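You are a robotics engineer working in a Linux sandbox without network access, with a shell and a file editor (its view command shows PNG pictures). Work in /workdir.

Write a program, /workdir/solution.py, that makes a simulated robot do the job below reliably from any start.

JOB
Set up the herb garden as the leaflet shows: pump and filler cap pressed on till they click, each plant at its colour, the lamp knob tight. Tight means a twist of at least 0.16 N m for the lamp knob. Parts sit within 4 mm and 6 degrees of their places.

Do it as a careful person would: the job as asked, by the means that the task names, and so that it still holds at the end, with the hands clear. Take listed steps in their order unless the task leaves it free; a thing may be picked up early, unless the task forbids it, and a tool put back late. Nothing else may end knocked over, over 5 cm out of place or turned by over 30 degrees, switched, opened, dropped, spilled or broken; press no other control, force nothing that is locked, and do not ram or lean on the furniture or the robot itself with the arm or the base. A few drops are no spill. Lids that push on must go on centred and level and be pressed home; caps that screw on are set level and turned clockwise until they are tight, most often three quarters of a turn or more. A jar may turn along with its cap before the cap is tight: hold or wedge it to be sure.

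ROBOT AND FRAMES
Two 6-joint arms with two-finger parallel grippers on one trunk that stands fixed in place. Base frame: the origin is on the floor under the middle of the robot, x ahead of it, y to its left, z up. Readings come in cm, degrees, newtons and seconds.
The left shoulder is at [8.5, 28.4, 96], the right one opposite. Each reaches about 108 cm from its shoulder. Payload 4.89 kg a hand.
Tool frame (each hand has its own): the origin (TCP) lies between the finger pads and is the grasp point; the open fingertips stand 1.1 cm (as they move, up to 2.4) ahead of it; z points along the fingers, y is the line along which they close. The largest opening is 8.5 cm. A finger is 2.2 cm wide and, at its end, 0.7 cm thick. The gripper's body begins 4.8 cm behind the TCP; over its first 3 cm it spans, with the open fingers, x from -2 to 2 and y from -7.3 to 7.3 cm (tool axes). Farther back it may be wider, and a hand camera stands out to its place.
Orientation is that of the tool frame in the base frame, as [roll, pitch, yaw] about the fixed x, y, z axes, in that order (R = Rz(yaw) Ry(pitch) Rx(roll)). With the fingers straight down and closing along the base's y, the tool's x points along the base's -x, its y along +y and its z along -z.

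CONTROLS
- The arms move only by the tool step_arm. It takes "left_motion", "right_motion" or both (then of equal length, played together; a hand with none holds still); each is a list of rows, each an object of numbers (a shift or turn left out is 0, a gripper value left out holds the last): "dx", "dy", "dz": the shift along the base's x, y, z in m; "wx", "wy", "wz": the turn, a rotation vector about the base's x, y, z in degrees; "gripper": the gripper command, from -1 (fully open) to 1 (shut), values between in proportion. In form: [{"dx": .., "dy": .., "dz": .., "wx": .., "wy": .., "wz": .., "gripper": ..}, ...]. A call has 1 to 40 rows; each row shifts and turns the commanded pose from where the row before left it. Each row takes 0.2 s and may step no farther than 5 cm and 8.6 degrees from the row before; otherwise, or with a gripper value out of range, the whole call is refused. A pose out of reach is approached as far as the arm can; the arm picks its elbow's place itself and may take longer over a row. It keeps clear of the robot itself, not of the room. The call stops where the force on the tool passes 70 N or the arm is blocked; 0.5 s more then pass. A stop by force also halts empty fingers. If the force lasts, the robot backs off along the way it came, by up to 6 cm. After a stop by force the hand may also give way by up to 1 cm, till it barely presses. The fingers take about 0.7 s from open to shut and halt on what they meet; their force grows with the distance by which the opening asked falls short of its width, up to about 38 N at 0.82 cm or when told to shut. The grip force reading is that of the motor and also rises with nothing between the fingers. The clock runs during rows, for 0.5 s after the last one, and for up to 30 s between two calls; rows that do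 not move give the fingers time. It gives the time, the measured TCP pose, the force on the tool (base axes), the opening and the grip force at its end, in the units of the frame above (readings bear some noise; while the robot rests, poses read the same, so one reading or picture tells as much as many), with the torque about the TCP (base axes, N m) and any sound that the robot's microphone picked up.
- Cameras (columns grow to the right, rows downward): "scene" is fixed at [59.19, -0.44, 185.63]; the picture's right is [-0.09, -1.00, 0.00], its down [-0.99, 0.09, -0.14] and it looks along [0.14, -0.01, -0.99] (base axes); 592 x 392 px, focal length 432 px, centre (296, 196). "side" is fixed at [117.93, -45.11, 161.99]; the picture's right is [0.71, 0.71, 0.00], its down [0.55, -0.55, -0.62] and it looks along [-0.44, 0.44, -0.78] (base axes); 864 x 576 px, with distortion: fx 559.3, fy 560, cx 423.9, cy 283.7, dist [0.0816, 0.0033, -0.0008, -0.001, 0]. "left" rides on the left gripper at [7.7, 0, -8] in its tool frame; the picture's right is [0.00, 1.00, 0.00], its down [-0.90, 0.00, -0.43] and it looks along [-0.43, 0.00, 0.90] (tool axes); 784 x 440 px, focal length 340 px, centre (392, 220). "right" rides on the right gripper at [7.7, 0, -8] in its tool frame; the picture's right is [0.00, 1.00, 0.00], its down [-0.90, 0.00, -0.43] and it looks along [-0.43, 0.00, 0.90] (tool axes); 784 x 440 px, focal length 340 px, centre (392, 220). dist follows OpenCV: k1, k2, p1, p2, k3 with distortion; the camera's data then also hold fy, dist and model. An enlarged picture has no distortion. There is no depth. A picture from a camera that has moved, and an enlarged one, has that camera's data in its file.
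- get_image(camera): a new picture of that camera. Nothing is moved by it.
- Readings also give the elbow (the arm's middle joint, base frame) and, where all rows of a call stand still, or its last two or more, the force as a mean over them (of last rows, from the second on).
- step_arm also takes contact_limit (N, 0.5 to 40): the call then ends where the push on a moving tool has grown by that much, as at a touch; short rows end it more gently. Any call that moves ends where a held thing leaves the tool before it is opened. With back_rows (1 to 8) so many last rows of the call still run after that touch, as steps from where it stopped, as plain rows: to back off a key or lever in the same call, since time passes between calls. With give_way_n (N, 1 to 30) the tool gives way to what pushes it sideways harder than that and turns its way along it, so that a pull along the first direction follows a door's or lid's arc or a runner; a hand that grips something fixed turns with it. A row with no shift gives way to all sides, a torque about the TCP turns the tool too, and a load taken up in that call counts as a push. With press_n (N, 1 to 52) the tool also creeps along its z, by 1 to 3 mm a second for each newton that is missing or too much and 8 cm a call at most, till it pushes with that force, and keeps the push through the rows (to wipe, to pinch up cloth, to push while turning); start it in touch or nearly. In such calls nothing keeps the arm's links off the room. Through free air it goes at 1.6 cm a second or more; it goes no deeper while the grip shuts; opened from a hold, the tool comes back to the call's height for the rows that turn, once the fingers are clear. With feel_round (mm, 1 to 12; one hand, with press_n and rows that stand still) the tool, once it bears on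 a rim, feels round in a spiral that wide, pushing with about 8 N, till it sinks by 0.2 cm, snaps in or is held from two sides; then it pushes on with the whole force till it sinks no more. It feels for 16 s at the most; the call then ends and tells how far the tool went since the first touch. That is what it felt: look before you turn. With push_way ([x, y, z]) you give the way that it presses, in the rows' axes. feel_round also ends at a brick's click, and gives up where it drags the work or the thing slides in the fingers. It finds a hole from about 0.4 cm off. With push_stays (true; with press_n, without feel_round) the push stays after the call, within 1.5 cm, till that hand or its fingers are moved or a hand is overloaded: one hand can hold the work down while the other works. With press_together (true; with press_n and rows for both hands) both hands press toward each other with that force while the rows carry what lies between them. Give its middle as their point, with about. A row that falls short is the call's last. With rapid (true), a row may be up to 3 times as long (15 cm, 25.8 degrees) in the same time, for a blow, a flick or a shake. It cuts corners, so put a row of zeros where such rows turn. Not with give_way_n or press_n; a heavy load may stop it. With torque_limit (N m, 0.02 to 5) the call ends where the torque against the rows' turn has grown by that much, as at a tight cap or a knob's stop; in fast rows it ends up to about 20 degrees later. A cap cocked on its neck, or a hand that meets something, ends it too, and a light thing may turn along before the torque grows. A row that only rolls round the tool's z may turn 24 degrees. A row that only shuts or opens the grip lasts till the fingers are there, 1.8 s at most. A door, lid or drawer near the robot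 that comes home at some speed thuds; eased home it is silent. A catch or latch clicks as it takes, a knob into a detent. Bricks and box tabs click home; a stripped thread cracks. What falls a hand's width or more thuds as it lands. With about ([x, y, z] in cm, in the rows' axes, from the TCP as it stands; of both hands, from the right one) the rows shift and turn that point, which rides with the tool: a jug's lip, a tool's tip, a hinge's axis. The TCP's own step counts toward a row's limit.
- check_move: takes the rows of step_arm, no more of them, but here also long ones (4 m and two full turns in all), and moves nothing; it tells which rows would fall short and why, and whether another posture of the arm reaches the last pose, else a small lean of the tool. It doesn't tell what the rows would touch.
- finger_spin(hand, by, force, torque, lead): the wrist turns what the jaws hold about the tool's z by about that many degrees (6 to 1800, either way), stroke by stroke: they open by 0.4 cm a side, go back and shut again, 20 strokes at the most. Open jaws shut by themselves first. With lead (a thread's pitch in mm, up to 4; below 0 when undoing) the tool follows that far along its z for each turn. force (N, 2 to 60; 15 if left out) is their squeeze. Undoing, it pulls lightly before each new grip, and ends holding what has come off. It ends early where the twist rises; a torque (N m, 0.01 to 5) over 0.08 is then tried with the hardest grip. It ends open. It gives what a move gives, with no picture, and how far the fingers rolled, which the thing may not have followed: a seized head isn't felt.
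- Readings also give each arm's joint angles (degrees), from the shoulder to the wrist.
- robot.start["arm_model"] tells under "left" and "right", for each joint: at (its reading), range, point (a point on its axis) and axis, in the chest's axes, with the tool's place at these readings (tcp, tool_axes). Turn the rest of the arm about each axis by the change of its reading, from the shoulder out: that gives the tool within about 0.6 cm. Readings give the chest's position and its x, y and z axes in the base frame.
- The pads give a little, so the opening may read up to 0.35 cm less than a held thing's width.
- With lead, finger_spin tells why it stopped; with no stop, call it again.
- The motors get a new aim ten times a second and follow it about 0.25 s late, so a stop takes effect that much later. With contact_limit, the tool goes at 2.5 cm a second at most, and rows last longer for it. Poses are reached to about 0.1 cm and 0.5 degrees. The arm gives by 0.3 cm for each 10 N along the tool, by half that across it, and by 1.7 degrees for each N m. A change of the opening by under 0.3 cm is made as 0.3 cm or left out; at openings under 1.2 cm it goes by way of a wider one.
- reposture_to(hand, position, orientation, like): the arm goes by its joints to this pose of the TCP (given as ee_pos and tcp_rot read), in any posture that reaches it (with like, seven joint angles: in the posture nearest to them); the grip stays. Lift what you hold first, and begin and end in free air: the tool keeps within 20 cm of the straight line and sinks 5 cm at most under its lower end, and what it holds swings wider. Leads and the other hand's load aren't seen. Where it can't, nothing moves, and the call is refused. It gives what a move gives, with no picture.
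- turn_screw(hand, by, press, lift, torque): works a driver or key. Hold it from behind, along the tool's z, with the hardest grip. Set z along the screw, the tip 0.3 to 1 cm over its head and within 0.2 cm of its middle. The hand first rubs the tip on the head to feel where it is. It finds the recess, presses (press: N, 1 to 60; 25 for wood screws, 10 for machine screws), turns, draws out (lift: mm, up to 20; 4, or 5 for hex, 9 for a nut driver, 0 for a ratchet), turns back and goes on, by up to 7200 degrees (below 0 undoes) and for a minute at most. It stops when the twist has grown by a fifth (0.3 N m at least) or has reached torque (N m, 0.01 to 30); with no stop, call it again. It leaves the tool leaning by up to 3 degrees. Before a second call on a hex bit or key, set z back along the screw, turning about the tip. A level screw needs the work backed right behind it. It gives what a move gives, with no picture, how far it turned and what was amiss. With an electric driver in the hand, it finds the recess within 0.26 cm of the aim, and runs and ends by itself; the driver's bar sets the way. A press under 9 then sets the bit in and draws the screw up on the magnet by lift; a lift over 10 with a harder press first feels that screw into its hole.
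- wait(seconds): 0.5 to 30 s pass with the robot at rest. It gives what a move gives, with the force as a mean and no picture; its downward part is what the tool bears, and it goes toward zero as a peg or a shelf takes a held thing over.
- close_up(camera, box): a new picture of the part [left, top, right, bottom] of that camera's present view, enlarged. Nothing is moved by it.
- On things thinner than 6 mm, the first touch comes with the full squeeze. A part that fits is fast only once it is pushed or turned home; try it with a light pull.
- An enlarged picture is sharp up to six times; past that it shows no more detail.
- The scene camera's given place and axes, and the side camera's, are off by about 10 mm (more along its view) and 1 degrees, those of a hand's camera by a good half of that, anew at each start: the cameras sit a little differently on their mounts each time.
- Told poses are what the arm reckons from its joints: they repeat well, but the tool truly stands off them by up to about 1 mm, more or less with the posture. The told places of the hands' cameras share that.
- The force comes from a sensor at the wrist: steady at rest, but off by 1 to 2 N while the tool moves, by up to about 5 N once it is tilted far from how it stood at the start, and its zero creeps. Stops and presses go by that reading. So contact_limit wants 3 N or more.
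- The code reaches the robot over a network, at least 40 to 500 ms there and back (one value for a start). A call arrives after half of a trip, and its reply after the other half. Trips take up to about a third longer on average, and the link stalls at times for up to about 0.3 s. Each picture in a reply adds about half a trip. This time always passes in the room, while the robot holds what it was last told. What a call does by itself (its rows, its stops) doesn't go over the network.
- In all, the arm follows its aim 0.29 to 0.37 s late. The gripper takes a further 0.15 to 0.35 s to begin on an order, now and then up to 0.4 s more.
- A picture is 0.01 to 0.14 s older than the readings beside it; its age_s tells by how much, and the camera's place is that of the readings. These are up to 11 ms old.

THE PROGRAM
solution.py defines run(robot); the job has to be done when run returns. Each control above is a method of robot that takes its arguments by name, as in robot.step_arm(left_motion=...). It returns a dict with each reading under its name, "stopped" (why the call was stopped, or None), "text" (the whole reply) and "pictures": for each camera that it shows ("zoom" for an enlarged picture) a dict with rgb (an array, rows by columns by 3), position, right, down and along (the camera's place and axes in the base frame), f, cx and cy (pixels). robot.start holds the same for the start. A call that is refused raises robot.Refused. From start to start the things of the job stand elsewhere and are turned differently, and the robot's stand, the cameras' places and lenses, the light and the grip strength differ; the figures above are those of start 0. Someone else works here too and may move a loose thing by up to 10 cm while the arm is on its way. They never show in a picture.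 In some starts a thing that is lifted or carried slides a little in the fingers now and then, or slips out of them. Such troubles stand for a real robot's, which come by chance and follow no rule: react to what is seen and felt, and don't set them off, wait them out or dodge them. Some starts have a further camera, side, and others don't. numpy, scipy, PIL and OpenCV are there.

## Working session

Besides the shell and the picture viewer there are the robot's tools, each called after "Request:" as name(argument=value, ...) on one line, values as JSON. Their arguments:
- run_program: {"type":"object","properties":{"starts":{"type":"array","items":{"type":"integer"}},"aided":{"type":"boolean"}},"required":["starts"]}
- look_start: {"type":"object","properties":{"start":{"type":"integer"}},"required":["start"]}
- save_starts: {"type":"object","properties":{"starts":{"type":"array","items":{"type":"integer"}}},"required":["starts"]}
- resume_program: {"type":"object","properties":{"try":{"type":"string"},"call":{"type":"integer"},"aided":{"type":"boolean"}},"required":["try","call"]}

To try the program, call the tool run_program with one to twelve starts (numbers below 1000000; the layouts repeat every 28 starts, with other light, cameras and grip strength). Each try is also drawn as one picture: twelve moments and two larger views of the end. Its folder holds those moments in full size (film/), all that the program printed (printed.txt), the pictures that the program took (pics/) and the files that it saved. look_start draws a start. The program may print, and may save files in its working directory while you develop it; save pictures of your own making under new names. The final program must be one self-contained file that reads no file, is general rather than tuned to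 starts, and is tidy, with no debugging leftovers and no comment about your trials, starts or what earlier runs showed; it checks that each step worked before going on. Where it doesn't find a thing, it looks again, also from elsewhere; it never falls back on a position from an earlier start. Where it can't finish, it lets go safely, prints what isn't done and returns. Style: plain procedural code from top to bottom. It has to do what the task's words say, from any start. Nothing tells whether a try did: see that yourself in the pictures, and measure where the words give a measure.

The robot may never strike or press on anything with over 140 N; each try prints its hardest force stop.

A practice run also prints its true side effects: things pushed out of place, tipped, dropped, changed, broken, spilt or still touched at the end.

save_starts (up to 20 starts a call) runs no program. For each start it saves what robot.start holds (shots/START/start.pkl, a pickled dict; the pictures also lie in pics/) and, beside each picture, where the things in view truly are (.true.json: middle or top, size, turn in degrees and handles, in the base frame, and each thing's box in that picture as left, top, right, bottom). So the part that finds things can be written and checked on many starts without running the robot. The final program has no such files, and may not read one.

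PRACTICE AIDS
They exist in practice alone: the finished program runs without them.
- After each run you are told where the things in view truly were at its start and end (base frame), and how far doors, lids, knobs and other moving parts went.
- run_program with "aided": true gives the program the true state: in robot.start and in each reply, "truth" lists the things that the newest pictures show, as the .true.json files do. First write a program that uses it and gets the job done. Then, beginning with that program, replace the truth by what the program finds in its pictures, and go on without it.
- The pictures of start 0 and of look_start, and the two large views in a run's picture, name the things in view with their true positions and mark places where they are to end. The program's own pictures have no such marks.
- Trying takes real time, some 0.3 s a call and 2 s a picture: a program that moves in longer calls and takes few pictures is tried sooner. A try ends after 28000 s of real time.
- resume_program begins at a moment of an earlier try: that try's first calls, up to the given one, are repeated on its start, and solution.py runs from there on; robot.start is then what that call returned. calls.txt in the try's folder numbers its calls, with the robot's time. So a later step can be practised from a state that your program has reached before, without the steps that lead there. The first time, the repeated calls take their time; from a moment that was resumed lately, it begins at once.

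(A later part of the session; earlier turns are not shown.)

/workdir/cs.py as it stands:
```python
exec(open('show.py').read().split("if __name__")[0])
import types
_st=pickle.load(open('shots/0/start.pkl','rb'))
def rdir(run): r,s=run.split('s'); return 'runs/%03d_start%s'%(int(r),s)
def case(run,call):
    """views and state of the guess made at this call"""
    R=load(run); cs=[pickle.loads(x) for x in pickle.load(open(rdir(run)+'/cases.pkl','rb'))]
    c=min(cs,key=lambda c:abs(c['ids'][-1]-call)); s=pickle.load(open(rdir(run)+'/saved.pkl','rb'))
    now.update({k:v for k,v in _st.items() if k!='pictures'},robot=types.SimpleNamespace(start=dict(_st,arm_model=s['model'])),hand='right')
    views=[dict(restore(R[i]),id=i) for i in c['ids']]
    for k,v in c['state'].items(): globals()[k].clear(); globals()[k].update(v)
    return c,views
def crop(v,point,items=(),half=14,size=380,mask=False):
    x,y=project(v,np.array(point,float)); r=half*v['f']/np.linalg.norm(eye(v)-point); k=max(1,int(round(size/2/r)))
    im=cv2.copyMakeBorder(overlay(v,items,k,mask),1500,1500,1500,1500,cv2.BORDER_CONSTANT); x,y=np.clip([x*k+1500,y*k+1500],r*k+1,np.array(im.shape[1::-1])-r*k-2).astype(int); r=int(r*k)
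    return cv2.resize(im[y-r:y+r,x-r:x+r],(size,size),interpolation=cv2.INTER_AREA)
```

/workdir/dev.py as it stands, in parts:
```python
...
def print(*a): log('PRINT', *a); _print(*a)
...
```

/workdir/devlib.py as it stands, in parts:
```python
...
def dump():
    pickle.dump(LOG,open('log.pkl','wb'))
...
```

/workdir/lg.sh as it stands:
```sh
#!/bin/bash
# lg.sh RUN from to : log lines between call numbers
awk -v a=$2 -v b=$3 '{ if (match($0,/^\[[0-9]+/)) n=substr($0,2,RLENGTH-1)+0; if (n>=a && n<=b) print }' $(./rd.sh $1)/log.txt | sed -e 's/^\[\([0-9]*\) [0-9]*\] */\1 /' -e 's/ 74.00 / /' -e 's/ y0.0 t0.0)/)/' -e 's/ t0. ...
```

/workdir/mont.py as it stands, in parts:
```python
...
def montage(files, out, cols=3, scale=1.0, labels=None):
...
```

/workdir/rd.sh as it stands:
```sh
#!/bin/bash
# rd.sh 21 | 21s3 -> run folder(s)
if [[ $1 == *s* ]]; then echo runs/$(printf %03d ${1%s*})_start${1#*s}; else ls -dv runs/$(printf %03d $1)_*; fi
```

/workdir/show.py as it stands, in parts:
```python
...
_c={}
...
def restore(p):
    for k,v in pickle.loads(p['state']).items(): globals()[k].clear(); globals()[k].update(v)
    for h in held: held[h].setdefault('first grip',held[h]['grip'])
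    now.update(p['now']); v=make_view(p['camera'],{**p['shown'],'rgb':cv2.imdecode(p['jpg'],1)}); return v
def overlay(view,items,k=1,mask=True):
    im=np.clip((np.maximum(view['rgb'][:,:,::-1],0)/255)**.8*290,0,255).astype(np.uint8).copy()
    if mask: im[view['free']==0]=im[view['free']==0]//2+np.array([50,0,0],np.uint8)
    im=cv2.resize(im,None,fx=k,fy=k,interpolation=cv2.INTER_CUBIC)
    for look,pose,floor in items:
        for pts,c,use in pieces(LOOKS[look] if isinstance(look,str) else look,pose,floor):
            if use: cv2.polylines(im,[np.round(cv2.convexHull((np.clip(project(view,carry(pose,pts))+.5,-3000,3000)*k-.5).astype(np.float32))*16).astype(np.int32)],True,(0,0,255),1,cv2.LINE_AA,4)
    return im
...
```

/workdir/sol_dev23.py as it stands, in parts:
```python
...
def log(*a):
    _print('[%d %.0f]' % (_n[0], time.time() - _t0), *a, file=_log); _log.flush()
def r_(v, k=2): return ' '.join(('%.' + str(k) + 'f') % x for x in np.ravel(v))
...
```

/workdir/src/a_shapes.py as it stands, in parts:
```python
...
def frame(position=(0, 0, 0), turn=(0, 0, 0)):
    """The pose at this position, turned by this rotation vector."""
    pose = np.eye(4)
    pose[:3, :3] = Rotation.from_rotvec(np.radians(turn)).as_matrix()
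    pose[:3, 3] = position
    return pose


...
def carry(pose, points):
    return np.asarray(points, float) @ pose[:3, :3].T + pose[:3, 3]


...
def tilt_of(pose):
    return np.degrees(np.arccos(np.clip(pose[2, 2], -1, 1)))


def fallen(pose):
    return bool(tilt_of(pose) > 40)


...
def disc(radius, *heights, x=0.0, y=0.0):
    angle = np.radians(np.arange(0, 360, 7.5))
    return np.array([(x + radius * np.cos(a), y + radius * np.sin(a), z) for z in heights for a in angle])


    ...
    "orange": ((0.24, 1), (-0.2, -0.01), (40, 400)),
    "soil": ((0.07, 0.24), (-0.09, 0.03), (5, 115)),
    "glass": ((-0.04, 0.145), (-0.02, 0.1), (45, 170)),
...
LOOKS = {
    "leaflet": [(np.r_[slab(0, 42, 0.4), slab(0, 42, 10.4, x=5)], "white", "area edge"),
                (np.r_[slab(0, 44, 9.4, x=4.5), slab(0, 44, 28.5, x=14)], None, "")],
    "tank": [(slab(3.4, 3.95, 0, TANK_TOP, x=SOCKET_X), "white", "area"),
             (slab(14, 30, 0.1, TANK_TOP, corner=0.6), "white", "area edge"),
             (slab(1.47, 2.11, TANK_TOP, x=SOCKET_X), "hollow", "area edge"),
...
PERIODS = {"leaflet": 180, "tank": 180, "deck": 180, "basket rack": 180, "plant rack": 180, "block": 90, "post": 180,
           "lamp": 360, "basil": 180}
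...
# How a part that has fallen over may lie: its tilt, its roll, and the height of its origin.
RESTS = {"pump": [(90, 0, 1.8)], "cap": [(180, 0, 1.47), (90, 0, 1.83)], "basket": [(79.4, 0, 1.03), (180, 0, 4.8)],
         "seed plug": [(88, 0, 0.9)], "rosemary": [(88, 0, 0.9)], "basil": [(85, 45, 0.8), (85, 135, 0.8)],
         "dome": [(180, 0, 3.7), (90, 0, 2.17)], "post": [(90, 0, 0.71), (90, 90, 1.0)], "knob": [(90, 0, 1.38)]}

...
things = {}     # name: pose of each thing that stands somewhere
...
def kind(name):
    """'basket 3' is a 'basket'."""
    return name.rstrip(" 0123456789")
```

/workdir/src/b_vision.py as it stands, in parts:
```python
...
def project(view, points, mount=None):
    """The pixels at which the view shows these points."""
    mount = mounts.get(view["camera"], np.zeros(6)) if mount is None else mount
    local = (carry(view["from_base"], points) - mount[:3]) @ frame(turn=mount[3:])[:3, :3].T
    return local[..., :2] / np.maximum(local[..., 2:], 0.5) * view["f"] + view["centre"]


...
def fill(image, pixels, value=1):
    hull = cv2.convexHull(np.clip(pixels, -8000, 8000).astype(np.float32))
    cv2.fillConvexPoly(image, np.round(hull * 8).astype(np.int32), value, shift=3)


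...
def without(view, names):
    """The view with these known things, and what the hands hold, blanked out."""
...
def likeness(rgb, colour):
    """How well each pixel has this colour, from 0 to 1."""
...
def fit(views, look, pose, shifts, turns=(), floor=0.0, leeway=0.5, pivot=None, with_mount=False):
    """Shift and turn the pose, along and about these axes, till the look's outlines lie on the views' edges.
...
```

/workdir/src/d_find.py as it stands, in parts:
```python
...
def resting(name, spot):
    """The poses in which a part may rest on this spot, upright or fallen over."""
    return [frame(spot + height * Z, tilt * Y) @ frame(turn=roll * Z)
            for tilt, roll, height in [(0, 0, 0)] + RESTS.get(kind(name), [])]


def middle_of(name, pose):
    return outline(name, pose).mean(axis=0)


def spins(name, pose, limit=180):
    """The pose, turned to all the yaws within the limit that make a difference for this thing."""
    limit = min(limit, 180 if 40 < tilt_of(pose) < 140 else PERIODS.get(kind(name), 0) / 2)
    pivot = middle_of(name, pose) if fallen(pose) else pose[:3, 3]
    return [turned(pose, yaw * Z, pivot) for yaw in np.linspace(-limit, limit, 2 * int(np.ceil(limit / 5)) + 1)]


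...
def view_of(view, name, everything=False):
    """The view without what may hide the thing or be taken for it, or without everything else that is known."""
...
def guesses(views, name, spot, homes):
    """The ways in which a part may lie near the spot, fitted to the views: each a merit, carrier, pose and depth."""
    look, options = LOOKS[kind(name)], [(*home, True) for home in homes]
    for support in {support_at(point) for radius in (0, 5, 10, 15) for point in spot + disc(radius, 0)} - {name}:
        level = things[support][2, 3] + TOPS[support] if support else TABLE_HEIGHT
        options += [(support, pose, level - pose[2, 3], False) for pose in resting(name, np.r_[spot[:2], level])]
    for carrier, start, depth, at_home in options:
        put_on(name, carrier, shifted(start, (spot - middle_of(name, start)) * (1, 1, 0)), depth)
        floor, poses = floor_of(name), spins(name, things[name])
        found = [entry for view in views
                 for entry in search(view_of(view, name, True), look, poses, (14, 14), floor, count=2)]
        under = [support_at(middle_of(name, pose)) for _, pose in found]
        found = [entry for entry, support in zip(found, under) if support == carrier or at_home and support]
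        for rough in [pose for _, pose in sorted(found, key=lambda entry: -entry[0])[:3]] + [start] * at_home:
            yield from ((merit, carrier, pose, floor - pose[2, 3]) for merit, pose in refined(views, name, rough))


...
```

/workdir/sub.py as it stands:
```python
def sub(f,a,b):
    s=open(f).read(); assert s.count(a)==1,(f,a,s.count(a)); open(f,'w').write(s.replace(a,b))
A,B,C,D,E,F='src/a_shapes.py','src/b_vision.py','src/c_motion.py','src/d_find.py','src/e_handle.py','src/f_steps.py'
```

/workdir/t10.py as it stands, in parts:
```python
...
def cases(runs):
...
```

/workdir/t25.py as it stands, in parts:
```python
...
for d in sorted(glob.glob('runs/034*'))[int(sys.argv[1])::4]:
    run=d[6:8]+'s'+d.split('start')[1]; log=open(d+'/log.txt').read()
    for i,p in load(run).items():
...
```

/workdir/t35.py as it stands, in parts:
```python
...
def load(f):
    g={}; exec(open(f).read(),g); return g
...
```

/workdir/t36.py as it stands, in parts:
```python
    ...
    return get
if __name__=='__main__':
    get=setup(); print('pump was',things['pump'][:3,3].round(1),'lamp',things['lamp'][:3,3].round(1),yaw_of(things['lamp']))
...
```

View /workdir/v/a.png

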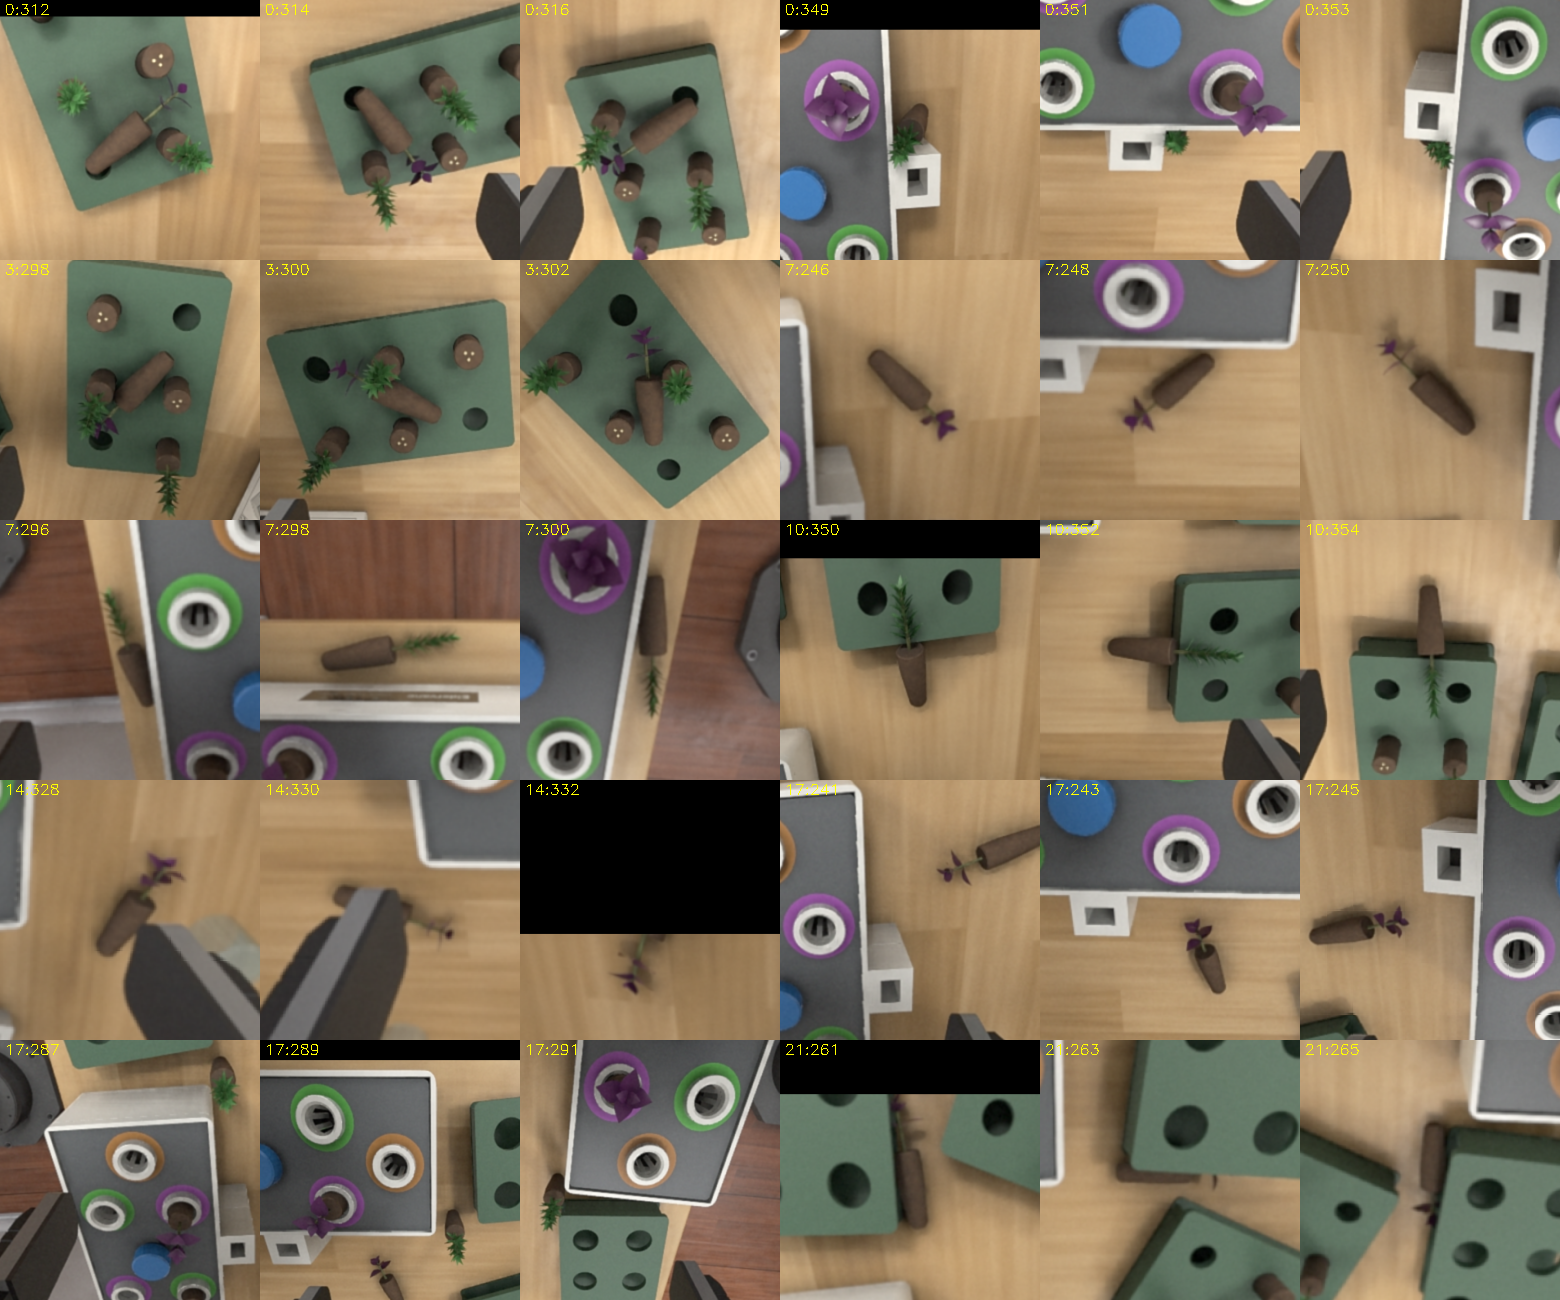

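```bash
cd /workdir && cat > t41.py <<'E'
exec(open('cs.py').read())
ims=[];t=[]
for run,call,p in [('58s0',353,(81,3.3,79)),('58s7',250,(87.3,7.9,75)),('58s7',300,(62,.5,75)),('58s10',354,(88.9,22,77)),('58s17',245,(88,12.9,75)),('58s17',291,(80,22,78)),('58s21',265,(76.4,30.2,75)),('58s14',272,(95.4,6.7,75))]:
    c,views=case(run,call); name=c['name']
    for v in views[:3]:
        w=view_of(v,name,True); m=np.dstack([likeness(v['rgb'],'purple'),likeness(v['rgb'],'green'),likeness(v['rgb'],'soil')])[:,:,::-1]*230+(w['free']==0)[...,None]*np.array([40,40,40])
        ims.append(crop({**v,'rgb':m.astype(np.float32)},p,half=11,size=250)); t.append('%s:%d'%(run[3:],v['id']))
    v=views[1]; x,y=project(v,np.array(p,float)).astype(int)
    tr=[k for k in c['truth'] if 'seedling' in k['name']][-1:]; print(run,name,[(k['centre'],k['yaw'],k['tilt']) for k in tr])
montage(ims,'v/a.png',6,1,t)
E
python3 t41.py
```

```text
58s0 rosemary 1 [([81.0, 3.3, 79.4], 70.0, 20)]
58s7 basil 2 [([87.3, 7.9, 75.1], -132.0, 85)]
58s7 rosemary 2 [([62.0, 0.5, 75.1], -169.0, 90)]
58s10 rosemary 1 [([88.9, 22.1, 77.3], 21.0, 60)]
58s17 basil 2 [([87.6, 13.5, 75.1], 112.0, 85)]
58s17 rosemary 2 [([77.1, 22.3, 79.5], 87.0, 0)]
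58s21 basil 2 [([76.4, 30.2, 75.2], -177.0, 84)]
58s14 basil 1 [([95.7, 6.9, 75.1], -43.0, 85)]
```

View /workdir/v/a.png

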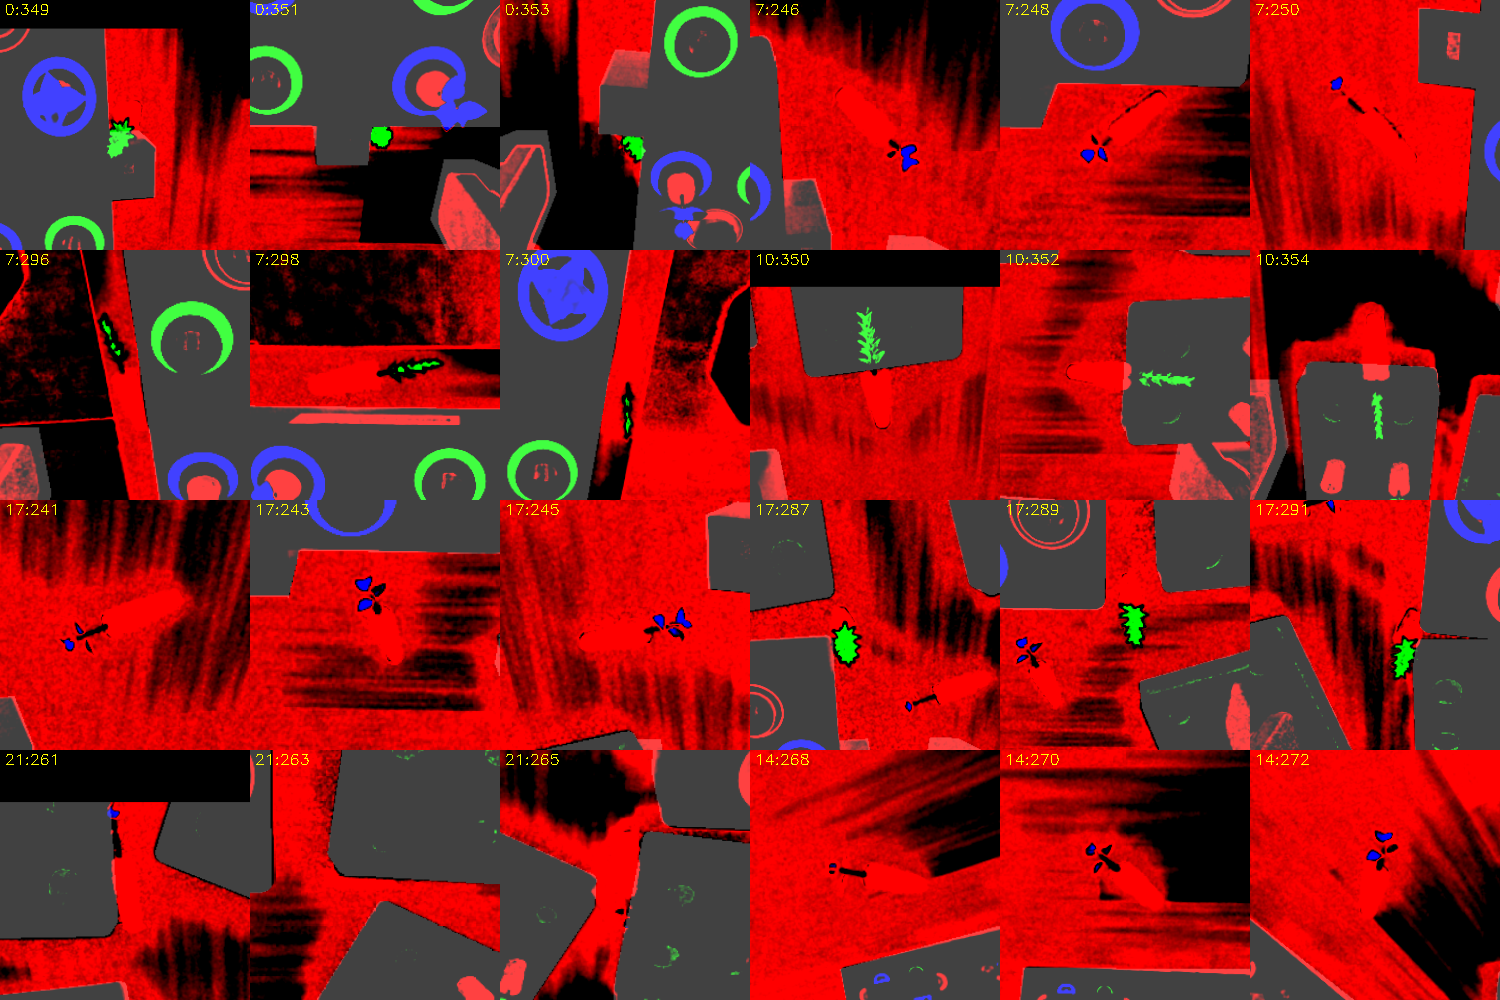

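```bash
cd /workdir && cat > t42.py <<'E'
exec(open('cs.py').read())
def feats(rgb):
    r,g,b=rgb.T; t=r+g+b+15; return np.c_[(r-b)/t,(2*g-r-b)/t,t/3-5]
S=[];W=[];F=[]
runs=[d for d in sorted(glob.glob('runs/*/views.pkl')) if int(d[5:8]) in (27,32,33,34,43,48,58)]
for f in runs:
    run=str(int(f[5:8]))+'s'+f.split('start')[1].split('/')[0]; R=load(run); s=[];w=[];fl=[]
    for p in list(R.values()):
        if p['camera']=='scene' or not any(d[0] in('basil','rosemary','seed plug') for d in p['drawn']): continue
        v=restore(p)
        if p['camera'] not in mounts or held: continue
        look,pose,floor=[d for d in p['drawn'] if d[0] in('basil','rosemary','seed plug')][-1]
        if fit([v],LOOKS[look],pose,[X,Y],floor=floor,leeway=.2)[1]<.7: continue
        m=np.zeros_like(v['free']); fill(m,project(v,carry(pose,disc(.6,1 if fallen(pose) else 4.6,5.3))))
        px=feats(v['rgb'][(m>0)&(v['free']>0)])
        if len(px)>30: (fl if fallen(pose) else s).append(px[np.random.choice(len(px),100)])
        m=np.zeros_like(v['free']); fill(m,project(v,[(66,-40,74),(66,45,74),(100,45,74),(100,-40,74)]))
        px=feats(v['rgb'][(m>0)&(cv2.erode(without(v,things)['free'],np.ones((9,9)))>0)])
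        if len(px)>500: w.append(px[np.random.choice(len(px),500)])
    def q(a): return '-' if not a else ' '.join('%.2f/%.2f/%.2f'%tuple(c) if i<2 else '%.0f/%.0f/%.0f'%tuple(c) for i,c in enumerate(np.percentile(np.concatenate(a),[5,50,95],axis=0).T))
    print(run,'up',q(s),'| lie',q(fl),'| wood',q(w)); S+=s;W+=w;F+=fl; _c.pop(run)
pickle.dump([np.concatenate(a) for a in (S,F,W)],open('soil.pkl','wb'))
E
python3 t42.py | sed 's/0\././g'
```

```text
27s11 up .11/.15/.18 -.03/-.02/.16 34/48/63 | lie .15/.16/.17 -.03/-.02/-.01 42/63/72 | wood .16/.19/.22 .01/.02/.03 75/116/162
32s1 up .08/.14/.16 -.03/-.02/.16 26/45/74 | lie - | wood .16/.19/.22 .01/.02/.02 61/92/136
32s3 up .06/.15/.17 -.03/-.02/.34 27/38/50 | lie - | wood .17/.19/.22 .01/.02/.02 65/87/120
32s4 up .07/.14/.16 -.04/-.02/.33 29/42/58 | lie - | wood .15/.19/.21 .01/.02/.02 70/92/149
32s9 up .07/.15/.16 -.04/-.02/.29 26/41/53 | lie - | wood .15/.19/.22 .00/.01/.02 58/80/119
33s11 up .10/.15/.16 -.03/-.01/.17 35/51/73 | lie - | wood .14/.19/.21 .01/.02/.02 73/93/143
33s12 up .10/.15/.18 -.05/-.02/.20 32/45/65 | lie - | wood .16/.19/.22 .00/.02/.03 65/90/110
33s13 up .04/.14/.17 -.25/-.02/.39 30/45/68 | lie - | wood .17/.20/.22 .01/.02/.03 67/98/134
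33s28 up .09/.14/.16 -.03/-.02/.19 37/50/60 | lie - | wood .06/.19/.21 .01/.01/.02 75/97/143
33s30 up .07/.14/.16 -.03/-.02/.23 29/44/75 | lie - | wood .16/.19/.21 .01/.02/.02 59/94/126
33s33 up .05/.15/.17 -.11/-.02/.34 25/43/55 | lie - | wood .14/.19/.22 .01/.02/.03 60/93/156
34s29 up .07/.15/.17 -.05/-.02/.27 21/37/50 | lie - | wood .15/.19/.21 .01/.01/.02 66/94/125
34s30 up .07/.14/.16 -.03/-.02/.21 32/47/62 | lie - | wood .16/.19/.21 .01/.02/.02 59/96/121
34s31 up .10/.15/.16 -.04/-.02/.15 29/44/71 | lie - | wood .13/.19/.21 .01/.02/.02 67/94/154
34s32 up .06/.14/.16 -.04/-.02/.33 28/44/61 | lie - | wood .17/.19/.21 .00/.02/.03 64/96/134
34s34 up .06/.15/.16 -.03/-.01/.36 34/44/78 | lie - | wood .17/.19/.22 .01/.02/.02 57/83/124
34s35 up .09/.14/.16 -.04/-.02/.21 34/53/68 | lie - | wood .15/.19/.21 .01/.02/.02 73/105/167
34s36 up .06/.15/.17 -.04/-.02/.25 29/44/60 | lie - | wood .14/.18/.21 .01/.02/.02 80/120/166
34s37 up .08/.15/.17 -.03/-.02/.26 28/41/62 | lie - | wood .15/.19/.22 .01/.02/.02 62/83/125
34s38 up .07/.15/.17 -.03/-.01/.33 28/46/63 | lie - | wood .14/.19/.22 .01/.02/.03 56/85/141
34s39 up .10/.15/.16 -.02/-.00/.25 30/42/53 | lie - | wood .17/.19/.22 .01/.02/.03 58/86/123
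34s40 up .10/.15/.17 -.04/-.01/.07 23/43/75 | lie - | wood .16/.19/.21 .01/.02/.03 63/91/121
34s41 up .05/.14/.18 -.10/-.02/.29 25/38/46 | lie - | wood .18/.20/.21 .01/.02/.02 61/81/113
43s104 up .05/.14/.18 -.11/-.02/.25 25/46/75 | lie - | wood .14/.18/.21 .00/.01/.03 69/118/158
43s107 up .05/.14/.16 -.05/-.01/.33 29/49/79 | lie - | wood .16/.19/.21 .00/.02/.03 61/92/139
43s110 up .08/.14/.18 -.03/-.02/.24 28/45/59 | lie - | wood .16/.19/.21 .01/.02/.03 75/109/148
43s86 up .08/.15/.19 -.04/-.01/.21 25/43/60 | lie - | wood .16/.19/.22 .01/.02/.03 68/91/128
43s96 up .11/.15/.17 -.03/-.01/.07 26/42/57 | lie - | wood .18/.19/.21 .01/.02/.02 62/84/115
48s132 up .09/.14/.17 -.03/-.01/.14 27/43/61 | lie .15/.16/.18 -.03/-.02/-.01 32/40/46 | wood .15/.19/.21 .01/.02/.03 68/105/156
48s82 up .07/.14/.20 -.03/-.01/.30 20/37/47 | lie - | wood .17/.19/.22 .01/.02/.02 64/89/124
48s83 up .09/.15/.19 -.04/-.02/.30 22/40/70 | lie - | wood .17/.19/.22 .00/.02/.03 63/95/124
58s0 up .07/.15/.19 -.03/-.02/.23 34/49/63 | lie .15/.15/.16 -.03/-.02/-.02 59/64/68 | wood .17/.20/.22 .01/.02/.02 80/114/150
58s10 up .09/.15/.21 -.04/-.02/.18 24/37/55 | lie .15/.16/.18 -.03/-.02/-.01 28/41/58 | wood .15/.19/.22 .01/.02/.03 58/89/136
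58s14 up .08/.14/.19 -.04/-.02/.16 27/40/58 | lie .14/.16/.17 -.03/-.02/-.01 41/46/76 | wood .15/.19/.22 .01/.02/.03 68/99/166
58s17 up .08/.14/.21 -.04/-.02/.25 20/36/46 | lie - | wood .15/.19/.22 .01/.02/.03 50/82/124
58s21 up .09/.15/.17 -.04/-.02/.17 26/40/55 | lie .15/.15/.16 -.03/-.02/-.01 53/58/62 | wood .16/.19/.22 .01/.02/.02 61/91/126
58s25 up .04/.15/.22 -.11/-.02/.23 21/33/55 | lie .15/.16/.18 -.04/-.02/.00 27/37/46 | wood .17/.20/.22 .00/.02/.03 57/85/119
58s3 up .12/.15/.19 -.03/-.02/.07 23/36/62 | lie .15/.16/.16 -.03/-.02/-.01 32/44/52 | wood .18/.20/.22 .01/.02/.02 63/91/123
58s7 up .11/.16/.21 -.05/-.02/.18 22/37/56 | lie - | wood .16/.19/.22 .01/.02/.02 55/92/133
```

```bash
cd /workdir && python3 - <<'E'
from sub import *
sub(A,'"soil": ((0.07, 0.24), (-0.09, 0.03), (5, 115)),','"soil": ((0.07, 0.195), (-0.09, 0.004), (5, 95)),')
E
cat > t43.py <<'E'
exec(open('cs.py').read())
ims=[];t=[]
for run,call in [('58s3',485),('58s10',555),('58s14',545),('58s17',550),('58s21',488),('58s7',504),('58s0',601),('58s25',797)]:
    c,views=case(run,call); print(run,call,c['name'],c['spot'].round(0),things['tank'][:2,3].round())
    for v in views: ims.append(overlay(v,[],1,False)); t.append('%s:%d'%(run[3:],v['id']))
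montage(ims,'v/a.png',4,.5,t)
E
python3 t43.py
```

```text
58s3 485 post [83. -3. 74.] [74. -3.]
58s10 555 post [ 87. -17.  74.] [72.  1.]
58s14 545 post [78.  4. 74.] [70.  4.]
58s17 550 post [84. -3. 74.] [69.  5.]
58s21 488 post [77.  6. 74.] [68.  6.]
58s7 504 lamp [74.  1. 74.] [72.  1.]
58s0 601 lamp [ 91. -19.  74.] [72.  0.]
58s25 797 knob [78.  4. 74.] [70.  4.]
```

View /workdir/v/a.png

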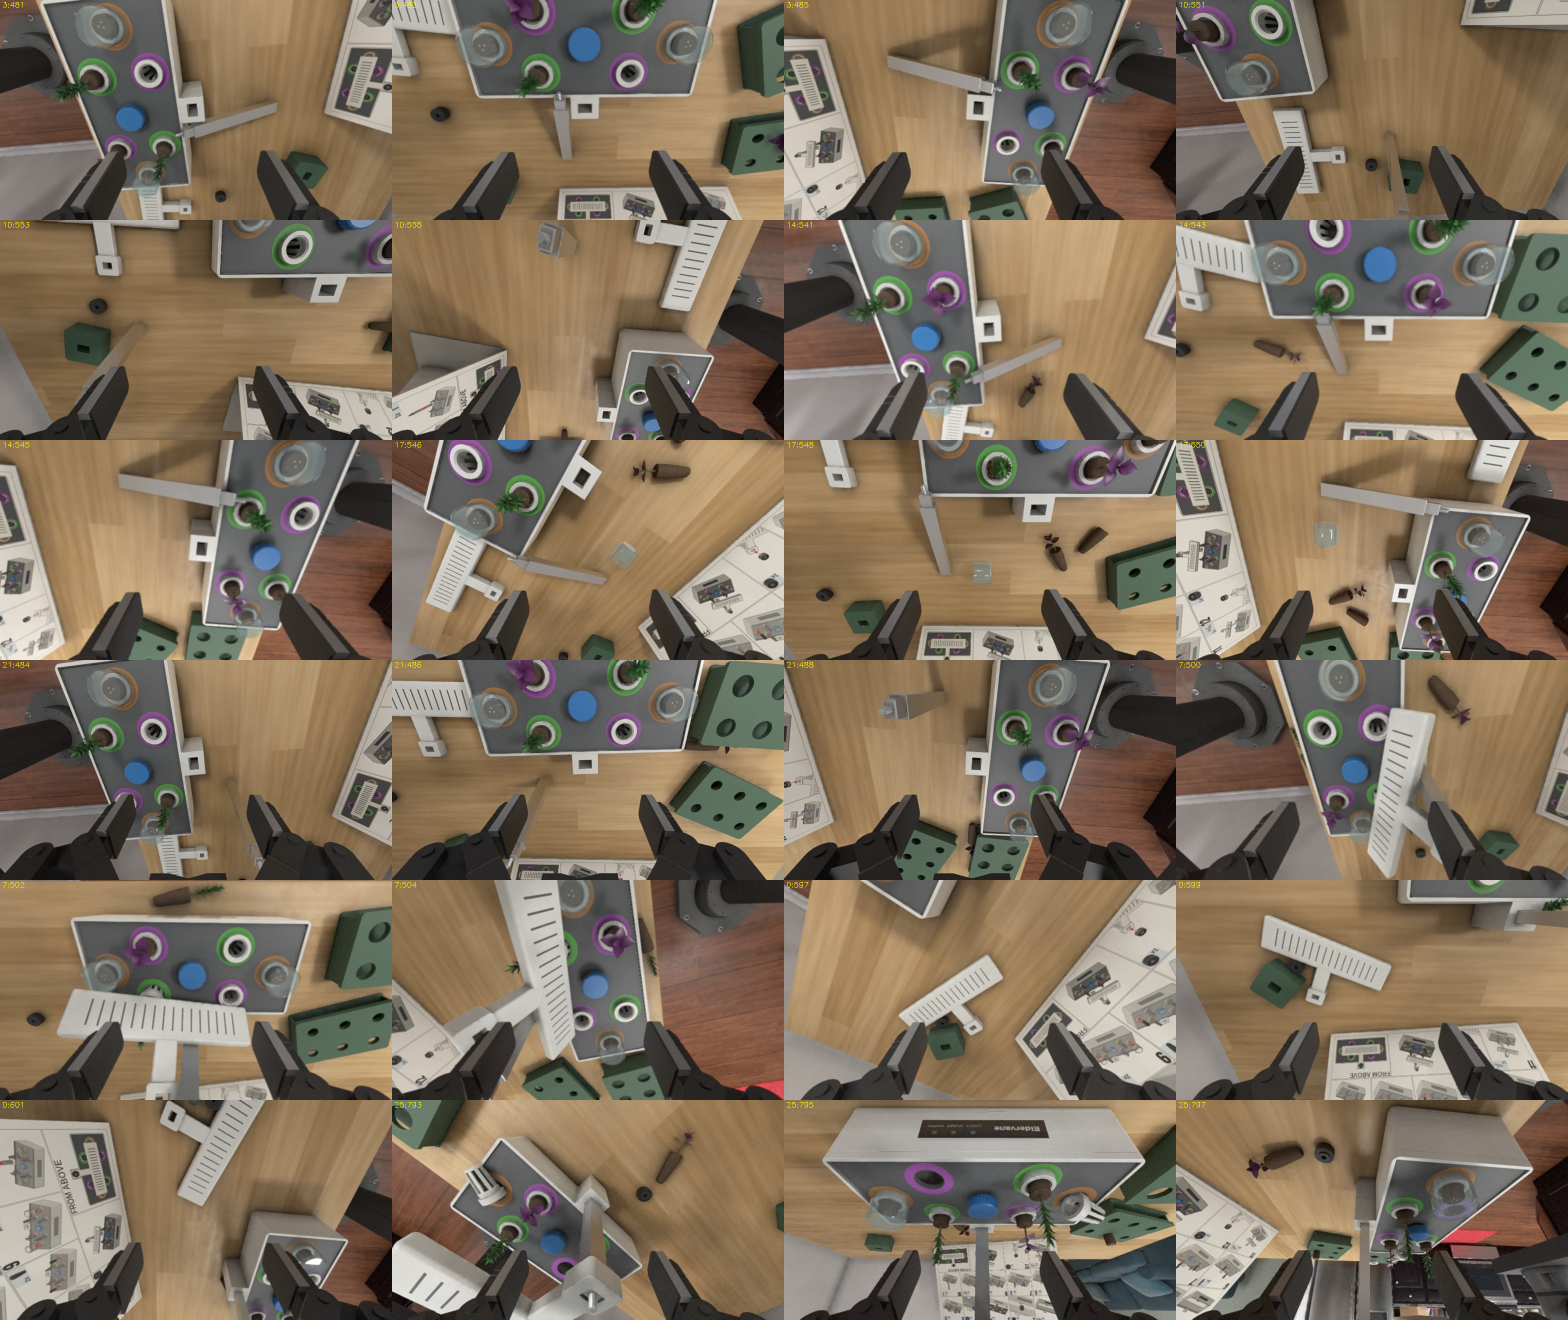

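```bash
cd /workdir && cat > ev.py <<'E'
"""ev.py tag [kinds] [only=run:call,...] : re-run the guesses of logged drops"""
import os; os.environ['OMP_NUM_THREADS']=os.environ['OPENBLAS_NUM_THREADS']='1'
exec(open('cs.py').read()); cv2.setNumThreads(1)
import re,time
from multiprocessing import Pool
def jobs():
    out=[]
    for d in sorted(glob.glob('runs/05[7-9]_*')+glob.glob('runs/06*')+glob.glob('runs/027_*')+glob.glob('runs/030_*')):
        if not os.path.exists(d+'/cases.pkl'): continue
        run=str(int(d[5:8]))+'s'+d.split('start')[1]; first=None
        for l in open(d+'/log.txt'):
            m=re.match(r'\[(\d+) \d+\] (DROP|PRINT) ([a-z ]*[a-z])( \d)?(?: row|: it slipped|: it was pushed)',l)
            if m: first=m.group(3)
            m=re.match(r'\[(\d+) \d+\] GUESS \d+s ([\d.]+) (.*?) ([-\d.]+) ([-\d.]+) ([-\d.]+) t(\d+)',l)
            if m and first: out.append((run,int(m.group(1)),first,float(m.group(2)),np.array(m.groups()[3:6],float))); first=None
    return out
def one(j):
    run,call,k,m0,p0=j; c,views=case(run,call); name=c['name']; t=time.time()
    r=sorted(guesses(views,name,c['spot'],c['homes']),key=lambda e:-e[0]); _c.clear()
    if not r: return j,None
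    m,car,p,d=r[0]; mid=middle_of(name,p); other=next((e[0] for e in r if np.linalg.norm(middle_of(name,e[2])-mid)>2.5),0)
    w={'basil':'basil','rosemary':'rosem','seed plug':'seed','basket':'basket','dome':'dome','deck':'deck'}.get(k,'?')
    tr=[x for x in c['truth'] if w in x['name']]; tr=min(tr,key=lambda x:np.linalg.norm(np.subtract(x['centre'],mid)[:2]),default=None)
    ts='' if not tr else 'true d%.1f t%d'%(np.linalg.norm(np.subtract(tr['centre'],mid)[:2]),tr['tilt'])
    print('%s:%d %s was %.2f now %.2f (next %.2f) %s %s t%.0f moved %.1f %s %.0fs'%(run,call,k,m0,m,other,car,mid.round(1),tilt_of(p),np.linalg.norm(mid-p0),ts,time.time()-t),flush=True)
    return j,r[0]
if __name__=='__main__':
    J=jobs(); a=sys.argv[2]
    J=[j for j in J if (('%s:%d'%j[:2]) in a.split(',') if ':' in a else j[2] in a.split(','))]
    with Pool(2) as p: R=p.map(one,J,1)
    old=pickle.load(open('ev.pkl','rb')) if os.path.exists('ev.pkl') else {}
    old.update({j[:2]:r for j,r in R}); pickle.dump(old,open('ev.pkl','wb'))
E
python3 - <<'E'
from sub import *
sub(A,'''RESTS = {"pump": [(90, 0, 1.8)], "cap": [(180, 0, 1.47), (90, 0, 1.83)], "basket": [(79.4, 0, 1.03), (180, 0, 4.8)],
         "seed plug": [(88, 0, 0.9)], "rosemary": [(88, 0, 0.9)], "basil": [(85, 45, 0.8), (85, 135, 0.8)],
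         "dome": [(180, 0, 3.7), (90, 0, 2.17)], "post": [(90, 0, 0.71), (90, 90, 1.0)], "knob": [(90, 0, 1.38)]}''',
'''RESTS = {"pump": [(90, 0, 1.8), (141, 0, 3.6)], "cap": [(180, 0, 1.47), (90, 0, 1.83)],
         "basket": [(79.4, 0, 1.03), (180, 0, 4.8)], "seed plug": [(88, 0, 0.9)], "rosemary": [(88, 0, 0.9)],
         "basil": [(85, 45, 0.8), (85, 135, 0.8)], "dome": [(180, 0, 3.7), (90, 0, 2.17)],
         "post": [(90, 0, 0.71), (90, 90, 1.0)], "knob": [(90, 0, 1.38)]}

# The tilts at which a long part is looked for that has come to lean on something.
PROPPED = {"seed plug": (55,), "rosemary": (25, 55), "basil": (25, 55), "post": (50, 62)}''')
sub(D,'''    limit = min(limit, 180 if 40 < tilt_of(pose) < 140 else PERIODS.get(kind(name), 0) / 2)''',
'''    limit = min(limit, 180 if 20 < tilt_of(pose) < 160 else PERIODS.get(kind(name), 0) / 2)''')
sub(D,'''        options += [(support, pose, level - pose[2, 3], False) for pose in resting(name, np.r_[spot[:2], level])]''',
'''        poses = resting(name, np.r_[spot[:2], level])
        poses += [frame((*spot[:2], level + 0.5), tilt * Y) for tilt in PROPPED.get(kind(name), ()) if not support]
        options += [(support, pose, level - pose[2, 3], False) for pose in poses]''')
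E
python3 -c "
exec(open('ev.py').read().rsplit('if __name__',1)[0])
import collections; print(collections.Counter(j[2] for j in jobs()))"; time python3 ev.py a 58s0:353,58s7:250,58s7:300,58s10:354,58s14:272,58s14:332,58s17:245,58s17:291,58s21:265,58s3:485,58s10:555,58s14:545,58s17:550,58s21:488,57s8:59
```

```text
Counter({'basket': 24, 'pump': 16, 'basil': 13, 'rosemary': 10, 'seed plug': 10, 'post': 10, 'deck': 9, 'cap': 8, 'dome': 8, 'lamp': 4, 'knob': 1})
58s0:353 rosemary was 0.59 now 0.68 (next 0.66) None [61.7 11.8 79.4] t25 moved 22.9 true d21.1 t20 61s
57s8:59 pump was 0.59 now 0.83 (next 0.39) tank [87.6 -6.9 75.9] t141 moved 2.1  65s
58s10:354 rosemary was 0.53 now 1.24 (next 0.67) None [88.8 21.8 77.6] t55 moved 30.2 true d0.3 t60 65s
58s10:555 post was 0.75 now 0.75 (next 0.69) None [ 90.  -28.1  86.9] t0 moved 0.0  67s
58s14:272 basil was 0.88 now 1.12 (next 0.51) None [95.4  6.8 75.2] t85 moved 0.1 true d0.3 t85 85s
58s14:332 basil was 0.48 now 1.06 (next 0.52) None [ 86.6 -16.4  75.2] t85 moved 20.2 true d0.2 t85 141s
58s14:545 post was 0.69 now 1.52 (next 0.69) None [80.7 -3.6 81. ] t61 moved 8.2  68s
58s17:291 rosemary was 0.55 now 1.45 (next 0.78) None [77.2 22.3 79.4] t0 moved 12.3 true d0.1 t0 64s
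58s17:245 basil was 1.04 now 1.24 (next 1.03) None [87.5 13.4 75.2] t85 moved 27.2 true d0.2 t85 110s
58s17:550 post was 0.66 now 1.42 (next 0.73) None [80.8 -9.6 80.4] t63 moved 6.3  48s
58s21:488 post was 0.94 now 0.94 (next 0.75) deck [64.5 -5.2 84.6] t87 moved 0.0  61s
58s3:485 post was 0.75 now 1.43 (next 0.75) None [86.1 -6.5 80.3] t64 moved 6.1  65s
58s21:265 basil was 0.48 now 1.00 (next 0.80) None [76.3 30.5 75.2] t85 moved 15.2 true d0.3 t84 149s
Still running in the background as job /tmp/bash_jobs.1000/5dcae4668c60 (pid 14684).
```

```bash
cd /workdir && tail -2 /tmp/bash_jobs.1000/5dcae4668c60/stdout; cat > t44.py <<'E'
exec(open('cs.py').read())
ims=[];t=[]
for run,call,p in [('58s10',555,(90,-27,84)),('58s21',488,(84,-6,84)),('57s8',59,(87.6,-6.9,76)),('58s0',601,(88,-22,75))]:
    c,views=case(run,call); name=c['name']; r=pickle.load(open('ev.pkl','rb')).get((run,call))
    for v in views: ims.append(crop(v,p,[(name,r[2],74)] if r else [],half=5 if name=='pump' else 16,size=380,mask=True)); t.append('%s:%d'%(run[3:],v['id']))
montage(ims,'v/a.png',3,.9,t)
E
python3 t44.py; ./lg.sh 58s0 589 596 130 | grep -v fit | head -20
```

```text
58s7:300 rosemary was 0.64 now 1.29 (next 0.75) None [61.9  0.5 75.1] t88 moved 16.2 true d0.1 t90 58s
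58s7:250 basil was 0.75 now 1.19 (next 0.75) None [87.4  7.7 75.2] t85 moved 12.3 true d0.2 t85 119s
589 SEARCH rosemary reach 3.5 s0.10 (75.60 -5.56)
589 SEARCH rosemary reach 13 s0.19 (63.48 6.69)
589 GUESS 255s 1.48 None 79.6 -29.9 74.8 t0 | 1.48 None 79.6 -29.9 74.8 t0 | 1.48 None 79.6 -29.9 74.8 t0
589 FALLEN lamp True None mid 79.6 -29.9 74.8 tilt 0 floor 74.0
590 . 1 r 67.64 -29.71 97.19 y95.0 l0.2 F -0.9 -1.4 0.5 M 0.21 -0.14 0.00 w 0.0  
591 . 32 r 71.55 -38.07 84.88 y-120.0 l0.3 F -0.9 -1.3 0.4 M 0.19 -0.14 0.01 w 0.0  
592 . 40 r 79.77 -29.55 77.04 y-120.0 l0.1 F -0.9 -1.5 0.6 M 0.20 -0.13 0.00 w 0.0 {'contact_limit': 5} 
593 . 14 r 84.66 -24.63 77.00 y-120.0 l0.1 F -1.8 -1.4 0.3 M 0.17 -0.20 0.01 w 0.0 {'contact_limit': 5} 
594 . 6 r 84.69 -24.62 85.02 y-120.0 l0.2 F -0.8 -1.4 -0.1 M 0.20 -0.13 -0.01 w 0.0  
594 PRINT lamp: it was pushed into the open
595 . 1 r 84.69 -24.62 85.01 y-120.0 l0.2 F -0.8 -1.3 -0.1 M 0.19 -0.12 -0.01 w 8.53  
596 . 13 r 89.37 -16.16 97.22 y-57.1 l0.0 F -0.7 -0.9 0.8 M 0.12 -0.12 0.00 w 8.53  
```

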